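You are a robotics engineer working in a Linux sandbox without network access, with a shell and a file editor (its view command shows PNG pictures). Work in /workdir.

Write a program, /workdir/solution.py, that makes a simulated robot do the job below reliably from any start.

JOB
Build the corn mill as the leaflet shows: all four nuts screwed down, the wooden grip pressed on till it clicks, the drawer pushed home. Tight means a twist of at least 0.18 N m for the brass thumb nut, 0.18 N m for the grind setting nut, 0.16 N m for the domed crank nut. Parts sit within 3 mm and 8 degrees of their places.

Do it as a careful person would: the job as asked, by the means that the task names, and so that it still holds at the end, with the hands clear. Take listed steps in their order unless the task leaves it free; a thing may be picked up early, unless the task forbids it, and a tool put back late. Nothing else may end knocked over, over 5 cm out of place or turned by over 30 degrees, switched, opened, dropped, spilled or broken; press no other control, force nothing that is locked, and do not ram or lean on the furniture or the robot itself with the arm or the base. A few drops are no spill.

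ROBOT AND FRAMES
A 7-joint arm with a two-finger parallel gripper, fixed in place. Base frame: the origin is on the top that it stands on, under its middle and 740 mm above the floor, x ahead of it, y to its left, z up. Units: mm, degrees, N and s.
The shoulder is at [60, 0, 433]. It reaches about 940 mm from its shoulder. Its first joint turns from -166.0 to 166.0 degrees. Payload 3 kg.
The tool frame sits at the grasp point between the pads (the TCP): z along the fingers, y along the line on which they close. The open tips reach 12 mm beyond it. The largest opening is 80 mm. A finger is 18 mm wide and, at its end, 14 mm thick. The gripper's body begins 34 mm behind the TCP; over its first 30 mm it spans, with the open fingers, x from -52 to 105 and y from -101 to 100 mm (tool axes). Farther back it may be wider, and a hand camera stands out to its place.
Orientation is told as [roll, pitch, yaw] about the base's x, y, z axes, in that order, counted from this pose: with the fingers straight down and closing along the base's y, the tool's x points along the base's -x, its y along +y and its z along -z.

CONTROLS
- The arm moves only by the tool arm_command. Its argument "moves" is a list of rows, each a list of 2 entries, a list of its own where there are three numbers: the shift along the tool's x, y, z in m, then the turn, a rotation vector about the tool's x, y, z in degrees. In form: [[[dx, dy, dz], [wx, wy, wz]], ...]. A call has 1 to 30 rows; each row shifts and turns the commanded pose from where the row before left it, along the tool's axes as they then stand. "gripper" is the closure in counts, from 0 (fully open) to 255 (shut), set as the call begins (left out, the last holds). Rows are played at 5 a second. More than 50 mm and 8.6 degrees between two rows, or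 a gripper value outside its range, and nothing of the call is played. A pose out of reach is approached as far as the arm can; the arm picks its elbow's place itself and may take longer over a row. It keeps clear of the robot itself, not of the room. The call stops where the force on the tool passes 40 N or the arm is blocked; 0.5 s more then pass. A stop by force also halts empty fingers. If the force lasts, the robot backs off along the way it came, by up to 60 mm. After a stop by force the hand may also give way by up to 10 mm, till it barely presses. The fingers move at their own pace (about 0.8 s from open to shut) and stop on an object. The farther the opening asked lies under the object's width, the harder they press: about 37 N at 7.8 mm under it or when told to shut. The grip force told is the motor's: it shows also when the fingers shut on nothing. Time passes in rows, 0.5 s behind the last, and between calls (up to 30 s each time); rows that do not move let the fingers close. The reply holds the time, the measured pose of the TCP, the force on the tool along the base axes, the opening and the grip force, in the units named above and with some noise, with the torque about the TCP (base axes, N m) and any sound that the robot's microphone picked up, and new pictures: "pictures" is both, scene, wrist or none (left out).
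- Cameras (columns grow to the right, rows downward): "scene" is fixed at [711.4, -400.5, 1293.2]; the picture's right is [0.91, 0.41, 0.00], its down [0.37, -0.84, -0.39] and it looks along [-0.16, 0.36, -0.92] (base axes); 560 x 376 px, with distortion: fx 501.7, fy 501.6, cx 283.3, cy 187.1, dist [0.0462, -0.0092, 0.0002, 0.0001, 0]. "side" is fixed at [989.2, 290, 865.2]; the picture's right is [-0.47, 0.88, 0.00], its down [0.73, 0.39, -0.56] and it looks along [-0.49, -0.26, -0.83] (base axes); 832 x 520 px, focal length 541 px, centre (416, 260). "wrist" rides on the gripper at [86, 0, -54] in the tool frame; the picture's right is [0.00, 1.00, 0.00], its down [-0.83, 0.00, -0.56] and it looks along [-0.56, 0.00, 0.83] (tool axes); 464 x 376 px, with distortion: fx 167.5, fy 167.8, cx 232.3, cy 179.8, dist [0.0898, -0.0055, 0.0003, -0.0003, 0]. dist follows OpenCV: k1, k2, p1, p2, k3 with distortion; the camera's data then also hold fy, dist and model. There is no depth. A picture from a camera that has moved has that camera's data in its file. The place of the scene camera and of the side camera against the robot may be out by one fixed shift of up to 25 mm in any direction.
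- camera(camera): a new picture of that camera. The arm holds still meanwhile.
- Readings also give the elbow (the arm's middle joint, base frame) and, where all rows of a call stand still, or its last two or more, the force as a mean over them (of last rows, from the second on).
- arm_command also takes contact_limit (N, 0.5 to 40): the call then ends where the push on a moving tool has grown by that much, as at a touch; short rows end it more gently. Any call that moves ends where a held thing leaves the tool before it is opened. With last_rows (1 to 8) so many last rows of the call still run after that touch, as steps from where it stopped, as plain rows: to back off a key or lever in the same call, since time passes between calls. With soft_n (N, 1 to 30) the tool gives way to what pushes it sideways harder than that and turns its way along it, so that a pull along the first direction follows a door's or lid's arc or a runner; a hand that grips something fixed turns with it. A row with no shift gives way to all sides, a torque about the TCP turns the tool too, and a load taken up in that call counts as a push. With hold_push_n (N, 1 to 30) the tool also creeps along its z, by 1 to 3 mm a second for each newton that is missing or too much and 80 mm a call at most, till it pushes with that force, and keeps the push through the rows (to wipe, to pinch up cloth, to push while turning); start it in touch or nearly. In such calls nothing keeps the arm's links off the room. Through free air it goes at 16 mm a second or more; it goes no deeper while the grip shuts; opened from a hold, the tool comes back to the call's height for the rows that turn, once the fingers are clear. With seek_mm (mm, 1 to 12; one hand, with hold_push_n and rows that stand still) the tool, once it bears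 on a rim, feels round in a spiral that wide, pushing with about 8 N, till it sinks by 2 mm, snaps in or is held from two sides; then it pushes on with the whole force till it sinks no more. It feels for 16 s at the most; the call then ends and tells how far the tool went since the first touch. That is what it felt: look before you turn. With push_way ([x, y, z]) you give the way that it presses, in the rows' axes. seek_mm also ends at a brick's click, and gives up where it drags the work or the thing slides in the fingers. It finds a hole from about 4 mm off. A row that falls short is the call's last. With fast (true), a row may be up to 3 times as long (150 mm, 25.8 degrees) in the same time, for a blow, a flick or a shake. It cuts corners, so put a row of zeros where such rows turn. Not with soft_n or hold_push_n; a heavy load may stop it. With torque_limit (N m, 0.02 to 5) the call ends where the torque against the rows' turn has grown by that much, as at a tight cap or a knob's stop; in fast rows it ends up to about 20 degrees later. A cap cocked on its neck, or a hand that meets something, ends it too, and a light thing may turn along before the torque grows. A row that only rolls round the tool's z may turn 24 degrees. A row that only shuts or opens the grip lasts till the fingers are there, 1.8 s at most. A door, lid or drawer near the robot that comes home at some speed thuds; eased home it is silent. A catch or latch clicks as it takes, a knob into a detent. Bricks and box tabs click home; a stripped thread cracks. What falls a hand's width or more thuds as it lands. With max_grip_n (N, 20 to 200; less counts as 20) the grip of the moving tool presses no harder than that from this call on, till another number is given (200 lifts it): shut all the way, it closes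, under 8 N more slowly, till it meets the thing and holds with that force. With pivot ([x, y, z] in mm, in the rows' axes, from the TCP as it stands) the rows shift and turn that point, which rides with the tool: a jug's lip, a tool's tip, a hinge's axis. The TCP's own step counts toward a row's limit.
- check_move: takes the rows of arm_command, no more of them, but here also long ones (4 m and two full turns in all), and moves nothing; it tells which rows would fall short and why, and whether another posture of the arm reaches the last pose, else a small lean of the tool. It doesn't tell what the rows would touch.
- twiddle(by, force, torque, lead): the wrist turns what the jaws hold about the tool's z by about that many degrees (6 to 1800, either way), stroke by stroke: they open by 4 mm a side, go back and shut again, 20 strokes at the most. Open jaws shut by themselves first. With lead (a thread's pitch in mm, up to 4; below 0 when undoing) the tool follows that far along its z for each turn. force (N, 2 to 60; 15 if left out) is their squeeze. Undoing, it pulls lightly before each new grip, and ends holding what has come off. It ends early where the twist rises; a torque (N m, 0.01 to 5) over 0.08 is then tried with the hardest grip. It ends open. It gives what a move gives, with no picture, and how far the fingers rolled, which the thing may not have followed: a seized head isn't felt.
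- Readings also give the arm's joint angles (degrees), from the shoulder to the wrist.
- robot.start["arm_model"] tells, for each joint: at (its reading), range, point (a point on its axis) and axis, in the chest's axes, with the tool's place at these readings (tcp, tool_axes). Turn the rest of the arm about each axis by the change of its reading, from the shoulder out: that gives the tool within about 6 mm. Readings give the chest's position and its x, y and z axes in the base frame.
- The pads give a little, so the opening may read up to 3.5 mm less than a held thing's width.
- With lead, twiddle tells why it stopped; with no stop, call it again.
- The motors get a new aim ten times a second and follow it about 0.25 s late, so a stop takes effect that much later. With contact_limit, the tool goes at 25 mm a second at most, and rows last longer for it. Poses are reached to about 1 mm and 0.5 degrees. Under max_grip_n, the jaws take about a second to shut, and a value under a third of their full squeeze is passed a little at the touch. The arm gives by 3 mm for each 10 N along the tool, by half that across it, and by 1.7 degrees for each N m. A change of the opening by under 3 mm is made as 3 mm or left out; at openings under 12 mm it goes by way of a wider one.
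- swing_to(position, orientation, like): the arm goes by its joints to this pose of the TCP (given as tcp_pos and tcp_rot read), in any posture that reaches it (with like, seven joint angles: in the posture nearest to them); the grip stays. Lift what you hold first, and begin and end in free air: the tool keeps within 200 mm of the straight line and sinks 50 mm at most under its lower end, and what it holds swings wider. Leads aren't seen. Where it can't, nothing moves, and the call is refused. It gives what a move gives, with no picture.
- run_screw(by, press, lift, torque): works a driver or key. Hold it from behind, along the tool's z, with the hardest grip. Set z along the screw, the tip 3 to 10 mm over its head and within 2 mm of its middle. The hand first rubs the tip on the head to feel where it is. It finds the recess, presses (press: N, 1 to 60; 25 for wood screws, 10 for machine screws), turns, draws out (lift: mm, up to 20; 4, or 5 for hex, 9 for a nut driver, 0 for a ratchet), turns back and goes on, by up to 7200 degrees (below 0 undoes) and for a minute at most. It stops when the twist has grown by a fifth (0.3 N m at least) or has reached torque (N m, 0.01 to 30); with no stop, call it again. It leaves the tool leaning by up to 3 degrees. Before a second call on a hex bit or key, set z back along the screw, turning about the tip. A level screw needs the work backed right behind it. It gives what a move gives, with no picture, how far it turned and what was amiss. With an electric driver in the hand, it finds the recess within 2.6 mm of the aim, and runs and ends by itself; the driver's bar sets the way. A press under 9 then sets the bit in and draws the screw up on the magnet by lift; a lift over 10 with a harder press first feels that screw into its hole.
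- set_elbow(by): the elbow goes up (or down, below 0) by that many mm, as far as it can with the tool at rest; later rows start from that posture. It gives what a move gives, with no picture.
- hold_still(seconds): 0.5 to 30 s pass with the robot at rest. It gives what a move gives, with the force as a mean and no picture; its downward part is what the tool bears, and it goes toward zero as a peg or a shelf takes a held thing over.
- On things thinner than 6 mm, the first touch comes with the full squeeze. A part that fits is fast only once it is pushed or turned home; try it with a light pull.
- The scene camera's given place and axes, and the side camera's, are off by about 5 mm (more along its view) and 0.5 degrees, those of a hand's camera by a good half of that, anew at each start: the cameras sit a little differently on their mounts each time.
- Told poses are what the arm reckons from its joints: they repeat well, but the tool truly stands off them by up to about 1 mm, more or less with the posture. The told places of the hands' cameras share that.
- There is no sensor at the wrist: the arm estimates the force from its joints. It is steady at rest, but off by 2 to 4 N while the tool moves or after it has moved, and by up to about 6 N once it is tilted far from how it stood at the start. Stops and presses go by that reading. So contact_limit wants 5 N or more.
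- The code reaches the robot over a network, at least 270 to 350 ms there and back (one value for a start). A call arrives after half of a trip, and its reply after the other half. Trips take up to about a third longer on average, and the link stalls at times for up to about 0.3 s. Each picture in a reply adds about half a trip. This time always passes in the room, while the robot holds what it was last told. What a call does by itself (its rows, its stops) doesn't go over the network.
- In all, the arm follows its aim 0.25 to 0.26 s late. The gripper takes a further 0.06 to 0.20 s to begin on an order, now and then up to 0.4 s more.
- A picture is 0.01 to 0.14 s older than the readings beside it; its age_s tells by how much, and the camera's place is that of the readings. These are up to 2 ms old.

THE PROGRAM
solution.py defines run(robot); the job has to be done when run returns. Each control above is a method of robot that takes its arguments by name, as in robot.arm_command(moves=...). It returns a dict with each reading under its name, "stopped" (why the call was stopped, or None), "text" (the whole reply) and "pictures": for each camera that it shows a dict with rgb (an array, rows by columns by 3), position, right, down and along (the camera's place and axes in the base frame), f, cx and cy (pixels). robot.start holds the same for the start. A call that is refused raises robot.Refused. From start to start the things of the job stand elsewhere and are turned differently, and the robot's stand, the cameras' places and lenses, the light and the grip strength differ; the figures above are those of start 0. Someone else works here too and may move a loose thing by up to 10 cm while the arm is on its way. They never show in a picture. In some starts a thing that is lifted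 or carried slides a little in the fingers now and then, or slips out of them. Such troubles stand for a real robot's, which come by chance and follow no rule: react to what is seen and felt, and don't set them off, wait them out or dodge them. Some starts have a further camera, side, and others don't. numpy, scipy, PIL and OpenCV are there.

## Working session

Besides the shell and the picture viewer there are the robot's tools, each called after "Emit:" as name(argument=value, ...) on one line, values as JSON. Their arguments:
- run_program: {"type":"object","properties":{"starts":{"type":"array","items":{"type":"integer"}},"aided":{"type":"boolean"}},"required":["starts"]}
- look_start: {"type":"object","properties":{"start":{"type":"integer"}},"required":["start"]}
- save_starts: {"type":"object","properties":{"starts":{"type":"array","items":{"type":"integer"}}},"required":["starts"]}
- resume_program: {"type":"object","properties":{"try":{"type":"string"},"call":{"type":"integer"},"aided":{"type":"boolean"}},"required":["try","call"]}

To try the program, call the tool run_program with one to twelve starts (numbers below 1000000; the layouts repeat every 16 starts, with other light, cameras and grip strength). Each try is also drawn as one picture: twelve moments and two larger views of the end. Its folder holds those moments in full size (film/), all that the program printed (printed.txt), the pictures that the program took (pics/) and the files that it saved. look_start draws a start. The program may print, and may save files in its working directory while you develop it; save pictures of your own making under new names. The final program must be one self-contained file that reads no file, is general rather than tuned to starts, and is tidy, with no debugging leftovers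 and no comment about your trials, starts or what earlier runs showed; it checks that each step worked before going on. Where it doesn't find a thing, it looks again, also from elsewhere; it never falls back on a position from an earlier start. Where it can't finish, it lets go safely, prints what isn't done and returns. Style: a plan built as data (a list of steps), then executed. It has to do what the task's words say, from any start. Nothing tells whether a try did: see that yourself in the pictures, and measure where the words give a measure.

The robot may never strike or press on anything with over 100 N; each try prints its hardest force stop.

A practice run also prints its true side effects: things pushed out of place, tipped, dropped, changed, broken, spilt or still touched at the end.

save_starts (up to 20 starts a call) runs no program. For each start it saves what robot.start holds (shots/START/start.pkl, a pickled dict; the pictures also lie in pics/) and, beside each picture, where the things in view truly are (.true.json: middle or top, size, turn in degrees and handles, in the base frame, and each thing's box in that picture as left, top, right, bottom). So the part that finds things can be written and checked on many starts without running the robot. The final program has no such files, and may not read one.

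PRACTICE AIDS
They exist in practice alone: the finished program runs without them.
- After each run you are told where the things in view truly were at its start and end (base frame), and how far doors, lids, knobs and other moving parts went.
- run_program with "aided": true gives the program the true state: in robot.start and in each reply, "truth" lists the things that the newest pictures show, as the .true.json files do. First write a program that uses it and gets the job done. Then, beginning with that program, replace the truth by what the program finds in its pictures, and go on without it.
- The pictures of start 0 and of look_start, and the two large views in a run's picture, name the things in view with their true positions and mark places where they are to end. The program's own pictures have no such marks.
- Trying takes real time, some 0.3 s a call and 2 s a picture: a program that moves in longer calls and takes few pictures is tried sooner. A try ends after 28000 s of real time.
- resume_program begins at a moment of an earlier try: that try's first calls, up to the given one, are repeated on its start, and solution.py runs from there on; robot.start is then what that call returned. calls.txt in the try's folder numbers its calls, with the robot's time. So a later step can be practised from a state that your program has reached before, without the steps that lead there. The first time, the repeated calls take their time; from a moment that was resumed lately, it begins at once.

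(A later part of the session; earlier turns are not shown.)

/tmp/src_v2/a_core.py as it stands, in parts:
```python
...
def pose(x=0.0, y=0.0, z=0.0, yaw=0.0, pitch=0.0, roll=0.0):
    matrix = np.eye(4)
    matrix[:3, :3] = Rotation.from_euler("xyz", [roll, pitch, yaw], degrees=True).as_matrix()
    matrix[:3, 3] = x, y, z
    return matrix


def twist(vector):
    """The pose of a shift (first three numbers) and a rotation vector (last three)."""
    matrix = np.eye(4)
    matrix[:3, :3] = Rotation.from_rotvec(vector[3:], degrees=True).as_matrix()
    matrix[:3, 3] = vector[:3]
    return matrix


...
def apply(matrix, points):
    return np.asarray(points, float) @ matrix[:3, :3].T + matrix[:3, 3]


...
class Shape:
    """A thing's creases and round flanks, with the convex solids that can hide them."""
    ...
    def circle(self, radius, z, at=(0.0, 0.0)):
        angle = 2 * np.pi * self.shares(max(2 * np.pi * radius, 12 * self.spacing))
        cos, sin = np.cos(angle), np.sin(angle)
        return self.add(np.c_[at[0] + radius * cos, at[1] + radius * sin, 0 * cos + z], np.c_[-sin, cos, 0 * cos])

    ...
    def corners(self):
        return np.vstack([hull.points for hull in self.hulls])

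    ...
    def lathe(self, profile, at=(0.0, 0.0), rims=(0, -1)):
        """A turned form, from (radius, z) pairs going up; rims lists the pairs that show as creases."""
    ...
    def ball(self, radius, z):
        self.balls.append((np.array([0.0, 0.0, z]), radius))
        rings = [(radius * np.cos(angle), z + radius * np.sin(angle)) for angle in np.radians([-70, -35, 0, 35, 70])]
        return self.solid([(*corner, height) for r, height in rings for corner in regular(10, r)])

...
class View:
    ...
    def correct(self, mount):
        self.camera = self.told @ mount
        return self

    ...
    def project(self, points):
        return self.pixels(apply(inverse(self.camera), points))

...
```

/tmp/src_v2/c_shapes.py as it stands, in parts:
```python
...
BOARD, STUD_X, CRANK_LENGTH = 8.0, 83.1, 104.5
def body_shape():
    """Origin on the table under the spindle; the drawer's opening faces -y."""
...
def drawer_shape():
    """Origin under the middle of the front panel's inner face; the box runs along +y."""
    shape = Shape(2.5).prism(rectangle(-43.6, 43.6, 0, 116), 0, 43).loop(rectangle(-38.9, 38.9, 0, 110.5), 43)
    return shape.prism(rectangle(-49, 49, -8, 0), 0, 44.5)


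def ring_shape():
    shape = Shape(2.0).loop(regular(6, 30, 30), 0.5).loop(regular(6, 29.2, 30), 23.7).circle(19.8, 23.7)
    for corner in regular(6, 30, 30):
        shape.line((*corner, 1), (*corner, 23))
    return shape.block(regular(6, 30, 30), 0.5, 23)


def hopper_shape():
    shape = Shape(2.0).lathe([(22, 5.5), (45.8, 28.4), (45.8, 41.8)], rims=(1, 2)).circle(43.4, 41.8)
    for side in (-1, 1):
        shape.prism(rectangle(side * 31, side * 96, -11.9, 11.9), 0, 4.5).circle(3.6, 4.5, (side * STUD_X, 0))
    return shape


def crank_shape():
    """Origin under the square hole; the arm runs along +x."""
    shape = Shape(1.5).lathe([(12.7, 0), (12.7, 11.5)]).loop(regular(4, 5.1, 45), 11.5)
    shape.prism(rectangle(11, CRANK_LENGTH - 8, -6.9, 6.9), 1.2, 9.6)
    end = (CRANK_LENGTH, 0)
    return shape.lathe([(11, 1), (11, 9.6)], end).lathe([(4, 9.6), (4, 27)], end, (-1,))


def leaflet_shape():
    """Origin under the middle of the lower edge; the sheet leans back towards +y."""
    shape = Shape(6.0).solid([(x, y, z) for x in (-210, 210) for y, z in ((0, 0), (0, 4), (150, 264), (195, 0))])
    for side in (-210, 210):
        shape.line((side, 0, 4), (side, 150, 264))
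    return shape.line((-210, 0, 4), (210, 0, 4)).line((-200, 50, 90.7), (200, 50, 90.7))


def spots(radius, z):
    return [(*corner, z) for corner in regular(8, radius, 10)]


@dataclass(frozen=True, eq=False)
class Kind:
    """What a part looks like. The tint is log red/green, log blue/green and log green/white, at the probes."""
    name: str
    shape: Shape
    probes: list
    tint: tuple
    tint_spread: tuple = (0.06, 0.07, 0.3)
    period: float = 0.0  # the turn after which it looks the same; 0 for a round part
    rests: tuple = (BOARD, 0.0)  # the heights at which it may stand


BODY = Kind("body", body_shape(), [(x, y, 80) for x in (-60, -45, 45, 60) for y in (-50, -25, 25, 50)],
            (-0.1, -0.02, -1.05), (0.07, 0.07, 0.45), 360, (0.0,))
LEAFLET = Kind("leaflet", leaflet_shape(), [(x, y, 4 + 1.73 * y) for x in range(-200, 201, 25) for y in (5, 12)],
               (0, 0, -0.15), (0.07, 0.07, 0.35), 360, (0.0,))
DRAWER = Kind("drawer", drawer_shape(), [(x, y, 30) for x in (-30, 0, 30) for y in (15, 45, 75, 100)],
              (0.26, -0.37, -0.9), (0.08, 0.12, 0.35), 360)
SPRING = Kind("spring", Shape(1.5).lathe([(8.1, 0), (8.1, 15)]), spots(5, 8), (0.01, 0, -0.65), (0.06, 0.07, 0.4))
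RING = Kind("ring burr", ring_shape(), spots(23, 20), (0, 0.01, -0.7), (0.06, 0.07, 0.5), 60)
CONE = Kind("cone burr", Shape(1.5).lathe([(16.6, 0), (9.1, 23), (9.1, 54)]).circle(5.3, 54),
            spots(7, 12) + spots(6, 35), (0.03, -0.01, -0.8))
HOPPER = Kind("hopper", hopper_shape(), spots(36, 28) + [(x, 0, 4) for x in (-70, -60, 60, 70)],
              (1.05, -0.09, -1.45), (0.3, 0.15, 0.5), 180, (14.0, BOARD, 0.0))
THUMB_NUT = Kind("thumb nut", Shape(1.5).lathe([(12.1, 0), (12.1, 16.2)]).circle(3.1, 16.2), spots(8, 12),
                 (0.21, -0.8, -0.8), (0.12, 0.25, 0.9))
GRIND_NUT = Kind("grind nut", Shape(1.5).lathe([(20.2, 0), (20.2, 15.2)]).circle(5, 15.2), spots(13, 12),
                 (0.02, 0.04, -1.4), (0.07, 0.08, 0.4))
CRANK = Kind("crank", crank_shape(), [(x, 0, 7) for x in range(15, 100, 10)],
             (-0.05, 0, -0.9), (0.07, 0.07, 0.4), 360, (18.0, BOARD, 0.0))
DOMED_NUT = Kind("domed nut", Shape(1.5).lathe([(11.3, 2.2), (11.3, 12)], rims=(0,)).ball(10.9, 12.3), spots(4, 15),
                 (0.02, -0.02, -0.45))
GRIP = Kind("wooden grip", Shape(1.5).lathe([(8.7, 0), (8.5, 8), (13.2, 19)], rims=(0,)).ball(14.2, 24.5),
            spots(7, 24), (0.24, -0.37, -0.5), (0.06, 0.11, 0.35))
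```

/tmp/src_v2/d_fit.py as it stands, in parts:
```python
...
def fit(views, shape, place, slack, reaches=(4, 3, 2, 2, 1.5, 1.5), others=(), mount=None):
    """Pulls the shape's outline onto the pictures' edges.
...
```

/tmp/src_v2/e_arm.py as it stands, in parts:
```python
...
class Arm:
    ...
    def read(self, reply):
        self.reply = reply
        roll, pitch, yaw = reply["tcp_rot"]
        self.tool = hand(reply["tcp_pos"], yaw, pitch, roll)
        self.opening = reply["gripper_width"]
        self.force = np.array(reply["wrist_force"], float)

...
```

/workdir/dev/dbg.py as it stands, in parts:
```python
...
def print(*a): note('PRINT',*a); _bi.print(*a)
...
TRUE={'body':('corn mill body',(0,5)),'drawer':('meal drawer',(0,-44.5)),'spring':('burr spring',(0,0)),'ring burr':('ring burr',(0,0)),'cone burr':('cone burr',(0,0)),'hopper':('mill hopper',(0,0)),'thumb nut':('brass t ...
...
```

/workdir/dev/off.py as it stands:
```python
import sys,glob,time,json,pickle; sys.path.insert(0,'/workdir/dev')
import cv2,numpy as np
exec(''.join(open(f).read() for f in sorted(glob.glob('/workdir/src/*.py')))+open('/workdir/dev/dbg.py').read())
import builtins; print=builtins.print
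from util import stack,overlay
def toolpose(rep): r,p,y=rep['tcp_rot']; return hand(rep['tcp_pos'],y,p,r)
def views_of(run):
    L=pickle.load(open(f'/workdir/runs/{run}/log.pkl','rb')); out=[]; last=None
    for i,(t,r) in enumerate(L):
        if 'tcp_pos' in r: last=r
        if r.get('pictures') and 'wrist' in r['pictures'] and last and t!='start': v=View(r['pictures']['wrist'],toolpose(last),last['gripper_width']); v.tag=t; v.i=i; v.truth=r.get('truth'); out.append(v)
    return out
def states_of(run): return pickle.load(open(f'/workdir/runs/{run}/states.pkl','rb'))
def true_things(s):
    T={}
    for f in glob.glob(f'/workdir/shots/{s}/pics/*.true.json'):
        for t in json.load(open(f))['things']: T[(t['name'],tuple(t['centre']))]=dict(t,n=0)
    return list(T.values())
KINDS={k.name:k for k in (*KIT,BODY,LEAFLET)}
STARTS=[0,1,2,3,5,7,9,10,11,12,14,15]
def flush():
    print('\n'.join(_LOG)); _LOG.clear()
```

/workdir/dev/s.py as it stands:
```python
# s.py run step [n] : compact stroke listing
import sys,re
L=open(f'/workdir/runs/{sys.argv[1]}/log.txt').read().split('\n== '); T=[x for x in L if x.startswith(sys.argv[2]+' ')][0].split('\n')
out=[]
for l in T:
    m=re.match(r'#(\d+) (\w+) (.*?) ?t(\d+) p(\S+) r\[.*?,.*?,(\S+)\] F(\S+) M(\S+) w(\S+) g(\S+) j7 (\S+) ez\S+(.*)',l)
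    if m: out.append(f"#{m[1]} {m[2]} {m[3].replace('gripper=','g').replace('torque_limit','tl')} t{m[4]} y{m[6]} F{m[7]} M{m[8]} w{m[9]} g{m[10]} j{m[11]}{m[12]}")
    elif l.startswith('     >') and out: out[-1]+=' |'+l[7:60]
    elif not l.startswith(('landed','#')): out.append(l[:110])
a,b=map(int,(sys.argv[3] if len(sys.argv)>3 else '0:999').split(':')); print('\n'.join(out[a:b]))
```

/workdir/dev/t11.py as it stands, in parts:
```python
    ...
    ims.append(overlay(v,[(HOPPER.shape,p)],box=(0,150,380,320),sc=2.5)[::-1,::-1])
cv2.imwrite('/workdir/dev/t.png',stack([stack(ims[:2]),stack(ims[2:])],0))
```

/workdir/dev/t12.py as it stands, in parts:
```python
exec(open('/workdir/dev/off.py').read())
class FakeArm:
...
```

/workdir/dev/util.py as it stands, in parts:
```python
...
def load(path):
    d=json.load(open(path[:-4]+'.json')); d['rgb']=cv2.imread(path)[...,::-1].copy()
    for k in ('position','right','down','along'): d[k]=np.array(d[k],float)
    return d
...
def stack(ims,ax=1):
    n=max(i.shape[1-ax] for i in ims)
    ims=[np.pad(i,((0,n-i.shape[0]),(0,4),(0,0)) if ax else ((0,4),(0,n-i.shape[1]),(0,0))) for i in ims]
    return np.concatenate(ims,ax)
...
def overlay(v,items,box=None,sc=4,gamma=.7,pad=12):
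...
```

```bash
cd /workdir
for s in 4 7; do grep -E "^(FREE|SLIP|AXIAL|PULL|UNDO|tight)|twi0|rolled|rose" runs/018_start$s/log.txt | cut -c1-170; done; python3 dev/s.py 018_start4 15 | grep -A1 -E "^UNDO" | cut -c1-120 | head; for s in 0 1 2 3 9 11 12 14 15; do grep -E "^(DROPPED|LIES|SKIP|UNWOUND|refused)" runs/018_start$s/log.txt | tr '\n' ' ' | sed "s/DROPPED/\n$s/g; s/\.0//g" | cut -c1-200; done
```

```text
tight after 6.0
FREE [(0.06,'-'),(0.09,'-'),(0.12,'-'),(0.15,'-')]
SLIP 6 [(0.2,'-'),(0.25,'-'),(0.3,'-'),(0.35,'-'),(0.4,'-'),(0.5,'-'),(0.6,'-')]
SLIP 3 [(0.2,'-'),(0.25,14),(0.3,11),(0.35,11),(0.4,'-'),(0.5,'-'),(0.6,'-')]
#114 twi0 by=40 torque=0.2 force=60 t320 p[576.2,-127.5,193.7] r[0.0,0.1,155.8] F[-0.3,0.1,1.1] M-0.16 w37.1 g0.1 j7 -168 ez700 N z178 y-128
     > fingers rolled: 2.0
     > stopped: the twist at the wrist rose to the torque asked for
#116 twi0 by=40 torque=0.3 force=60 t334 p[576.1,-127.4,193.4] r[0.0,0.2,153.5] F[-2.0,-1.0,-0.3] M-0.01 w37.1 g0.1 j7 -166 ez700 N z178 y-129
     > fingers rolled: 11.0
     > stopped: the twist at the wrist rose to the torque asked for
AXIAL 1 0.1 [2.3,1.6,0.9]
AXIAL 2 0.1 [1.4,2.0,3.2]
AXIAL 4 0.1 [-0.6,2.4,7.7]
AXIAL 6 0.1 [-2.8,3.1,12.7]
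AXIAL 8 0.0 [-4.9,3.5,17.0]
PULL 6 0.0 [-0.3,0.7,-1.1]
PULL 10 0.0 [0.1,0.5,-1.3]
PULL 14 0.0 [3.9,-0.7,-10.6]
PULL 18 -0.1 [-1.5,1.3,-10.8]
UNDO 0.15 True
UNDO 0.2 True
UNDO 0.25 True
UNDO 0.3 True
UNDO 0.4 True
tight after 5.833333333333333
FREE [(0.06,'-'),(0.09,37),(0.12,8),(0.15,'-')]
SLIP 6 [(0.2,7),(0.25,'-'),(0.3,'-'),(0.35,'-'),(0.4,'-'),(0.5,'-'),(0.6,'-')]
SLIP 3 [(0.2,10),(0.25,'-'),(0.3,42),(0.35,'-'),(0.4,'-'),(0.5,'-'),(0.6,'-')]
#165 twi0 by=40 torque=0.2 force=60 t414 p[505.5,-153.2,124.3] r[0.0,0.1,21.6] F[-0.6,0.3,0.1] M0.02 w39.8 g0.1 j7 -15 ez675 N z109 y159
     > fingers rolled: 11.0
     > stopped: the twist at the wrist rose to the torque asked for
#167 twi0 by=40 torque=0.3 force=60 t432 p[505.9,-152.4,124.4] r[0.0,0.0,-15.5] F[-1.5,0.3,0.2] M0.1 w40.2 g0.1 j7 8 ez682 N z109 y158
     > fingers rolled: 40.0
AXIAL 1 -0.2 [-4.8,4.0,4.4]
AXIAL 2 -0.3 [-4.8,3.8,3.3]
AXIAL 4 -0.3 [-6.4,4.3,8.7]
AXIAL 6 -0.6 [-8.7,4.9,14.7]
AXIAL 8 -2.7 [-7.4,6.0,12.4]
PULL 6 -0.2 [-1.7,0.9,-1.2]
PULL 10 -0.5 [-1.3,0.7,1.2]
PULL 14 -0.8 [2.0,2.0,-10.5]
PULL 18 -0.1 [0.9,1.4,-8.7]
UNDO 0.15 True
UNDO 0.2 False
UNDO 0.25 True
UNDO 0.3 True
UNDO 0.4 True
UNDO 0.15 True
#146 arm1 g153 t384 y135.9 F[-1.2,0.3,0.8] M-0.1 w32.3 g0.0 j-148 N z178 y-99
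--
UNDO 0.2 True
#149 arm1 g153 t391 y136.3 F[-0.9,-0.6,0.7] M-0.01 w32.3 g0.0 j-148 N z178 y-69
--
UNDO 0.25 True
#152 arm1 g153 t398 y136.4 F[-1.1,-0.4,0.3] M-0.03 w32.3 g0.1 j-148 N z178 y-39
--
UNDO 0.3 True

0 drawer 2 12 [755,99,72] LIES [([818,40,31],0,-177,[8,54])] 
0 spring 0 9 [330,-9,66] LIES [([332,-7,16],0,-174,[8,24])] UNWOUND [-51.9,-30.7,60.6,165.5,44.2,39.7,-120.4] [-1.6,-7.8,0.4,135.7,0.4,52.1,-45.3] 
0 ring burr 8 11 [544,-83,207] LIES [([735,14,34],90,26,[-5,73])] 
0 cone burr 7 9 [529,-91,207] LIES [([513,-98,118],10,-173,[88,148])] 
0 hopper 3 11 [698,-98,108] LIES [([748,-90,35],4,-172,[7,62])] 
UNWOUND [-139.1,-60.1,119,89.6,56.6,65.2,-28.7] [-5.3,11.7,0.5,111.1,0.4,57.1,-45.3] 
1 drawer 8 12 [622,116,94] LIES [([680,75,28],6,-169,[-2,58])] 
1 spring 5 9 [551,-58,186] LIES [([512,-12,8],180,-166,[0,16])] 
1 ring burr 0 10 [794,40,66] LIES [([792,38,20],0,-176,[8,32])] 
1 cone burr 5 9 [553,-103,187] LIES [([413,-112,21],99,71,[-5,47])] 
1 hopper 4 11 [753,-109,148] LIES [([794,-110,69],22,-178,[14,125])] 

2 spring 6 10 [217,-445,206] LIES [([220,-439,88],90,-172,[77,100])] 
2 ring burr 8 12 [264,-505,207] LIES [([297,-511,104],26,99,[76,131])] 
2 cone burr 6 9 [206,-479,208] LIES [([173,-452,111],22,116,[78,144])] 
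2 crank 6 17 [257,-324,79] LIES [([210,-264,22],0,150,[8,36])] UNWOUND [-124.1,-49.6,75.5,162.8,63.2,56,-133.3] [-59,-7.9,-1.4,135.9,0.1,51.8,-44.8] 
2 wooden grip 3 12 [40,-363,66] LIES [([36,-352,27],0,139,[8,47])] 

3 spring 7 9 [207,-479,207] LIES [([211,-443,100],0,140,[92,108])] SKIP the spring is not to be seen SKIP the ring burr is no longer where it was 
3 cone burr 4 8 [167,-432,167] LIES [([121,-350,21],99,-123,[-7,49])] 
3 crank 11 16 [238,-414,201] LIES [([305,-338,12],92,-65,[-3,27])] 
3 wooden grip 8 11 [125,-541,126] LIES [([90,-484,19],0,165,[0,39])] 

9 thumb nut 3 8 [438,-78,92] LIES [([378,-23,21],90,-157,[5,37])] 
9 grind nut 7 10 [566,-125,207] LIES [([502,-134,117],180,27,[109,124])] UNWOUND [-94,11.4,75.3,143.9,-19.9,35.1,-75.5] [-17.1,-8,0.5,135.8,-0.1,52,-45.1] 
9 crank 8 17 [509,-15,141] LIES [([453,-32,22],0,-136,[8,36])] 
9 domed nut 7 10 [590,-121,206] LIES [([652,-100,122],138,66,[104,139])] 
9 wooden grip 5 11 [453,-195,86] LIES [([392,-176,27],0,-178,[8,47])] UNWOUND [-95.2,-29.9,74.9,157.2,46.5,41.4,-122.9] [-27.5,-8,-0.5,136,0.3,51.8,-45] 
9 thumb nut 5 14 [454,-56,112] LIES [([378,-23,21],90,-157,[5,37]),([408,-44,16],0,-179,[8,24])] 

11 thumb nut 6 8 [513,-127,141] LIES [([476,-100,8],0,177,[0,16])] 
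11 grind nut 2 10 [411,-150,78] LIES [([331,-139,16],0,-180,[8,23])] 
11 crank 10 15 [555,-73,183] LIES [([519,22,14],0,-133,[0,28])] UNWOUND [-90.6,-30.8,96.3,141.9,46.3,44.9,-122.6] [1.7,-7.7,0.9,135.5,0,52.2,-44.8] 
11 domed nut 3 8 [694,-96,131] LIES [([770,-107,20],90,113,[4,36])] 
11 wooden grip 5 11 [460,-214,66] LIES [([407,-198,27],0,-168,[8,47])] UNWOUND [75,29.4,-98.5,152.9,46.5,42.2,-123.1] [-28,-7.9,-1.6,135.7,-0.3,52.3,-45.1] 
11 thumb nut 12 16 [642,-126,187] LIES [([476,-100,8],0,177,[0,16]),([598,-114,119],3,-179,[110,127])] 

12 thumb nut 2 8 [175,-359,66] LIES [([161,-291,16],0,131,[8,24])] UNWOUND [-134.2,-49.8,75.6,163.2,63.6,55.6,-133.5] [-69.3,-7.8,-1.5,135.5,-0.3,52.5,-44.6] 
12 grind nut 3 10 [143,-431,86] LIES [([98,-372,16],0,136,[8,23])] 
12 crank 1 17 [246,-283,66] LIES [([205,-227,32],0,132,[18,46])] UNWOUND [-119.3,-45.5,73.7,163.4,60.1,52.1,-131.5] [-56.6,-7.6,-0.9,135.4,-0.2,52.3,-44.7] 
12 domed nut 5 12 [336,-576,140] LIES [([505,-618,20],90,42,[3,37])] 
12 wooden grip 3 12 [68,-409,66] LIES [([52,-367,27],0,137,[8,47])] 
12 thumb nut 2 19 [131,-268,66] LIES [([161,-291,16],0,131,[8,24]),([116,-231,16],0,135,[8,24])] 
UNWOUND [-114.5,-32.2,99.9,142.1,49.4,43.5,-83.8] [-19.3,-7.9,0.6,135.8,0.3,52,-45.1] SKIP the thumb nut is no longer where it was UNWOUND [-62.7,-34.6,65.5,164.7,49.3,43.3,-72.3] [-9.2,-8.1,1.4,135.9
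14 grind nut 5 10 [483,-130,162] LIES [([433,-137,13],18,-173,[-1,27])] 
14 crank 9 15 [503,-42,161] LIES [([400,-11,22],0,-96,[8,36])] UNWOUND [-64.6,-41.7,73.8,162,57.4,49.2,-129.7] [-2.3,-7.8,0.5,135.7,0.3,52.1,-45.1] 
14 domed nut 6 9 [582,-101,206] LIES [([530,19,12],153,144,[-6,30])] 
14 wooden grip 3 10 [358,-188,66] LIES [([282,-161,27],0,-171,[8,47])] UNWOUND [88.6,35.3,-113.6,164.6,50.4,43.5,-124.7] [-32.8,-7.8,-3,135.5,-0.7,52.4,-44.6] 
14 thumb nut 9 15 [515,-90,210] LIES [([356,-64,16],0,170,[8,24]),([478,-84,88],0,-175,[80,96])] 

15 spring 7 10 [555,-192,208] LIES [([520,-157,88],0,180,[80,96])] 
15 ring burr 7 12 [634,-180,200] LIES [([642,-167,92],0,152,[80,104])] 
15 cone burr 4 9 [496,-206,141] LIES [([467,-210,28],60,-155,[-5,62])] 
15 crank 8 17 [508,-88,96] LIES [([462,-112,19],6,-134,[-1,38])] UNWOUND [-118.1,18.9,98.3,151.2,-33.3,36.4,-66.1] [-19.4,-7.9,3.9,135.7,0.8,52.1,-45.3] 
15 wooden grip 7 12 [515,-297,103] LIES [([330,-275,13],76,127,[-8,35])] 
```

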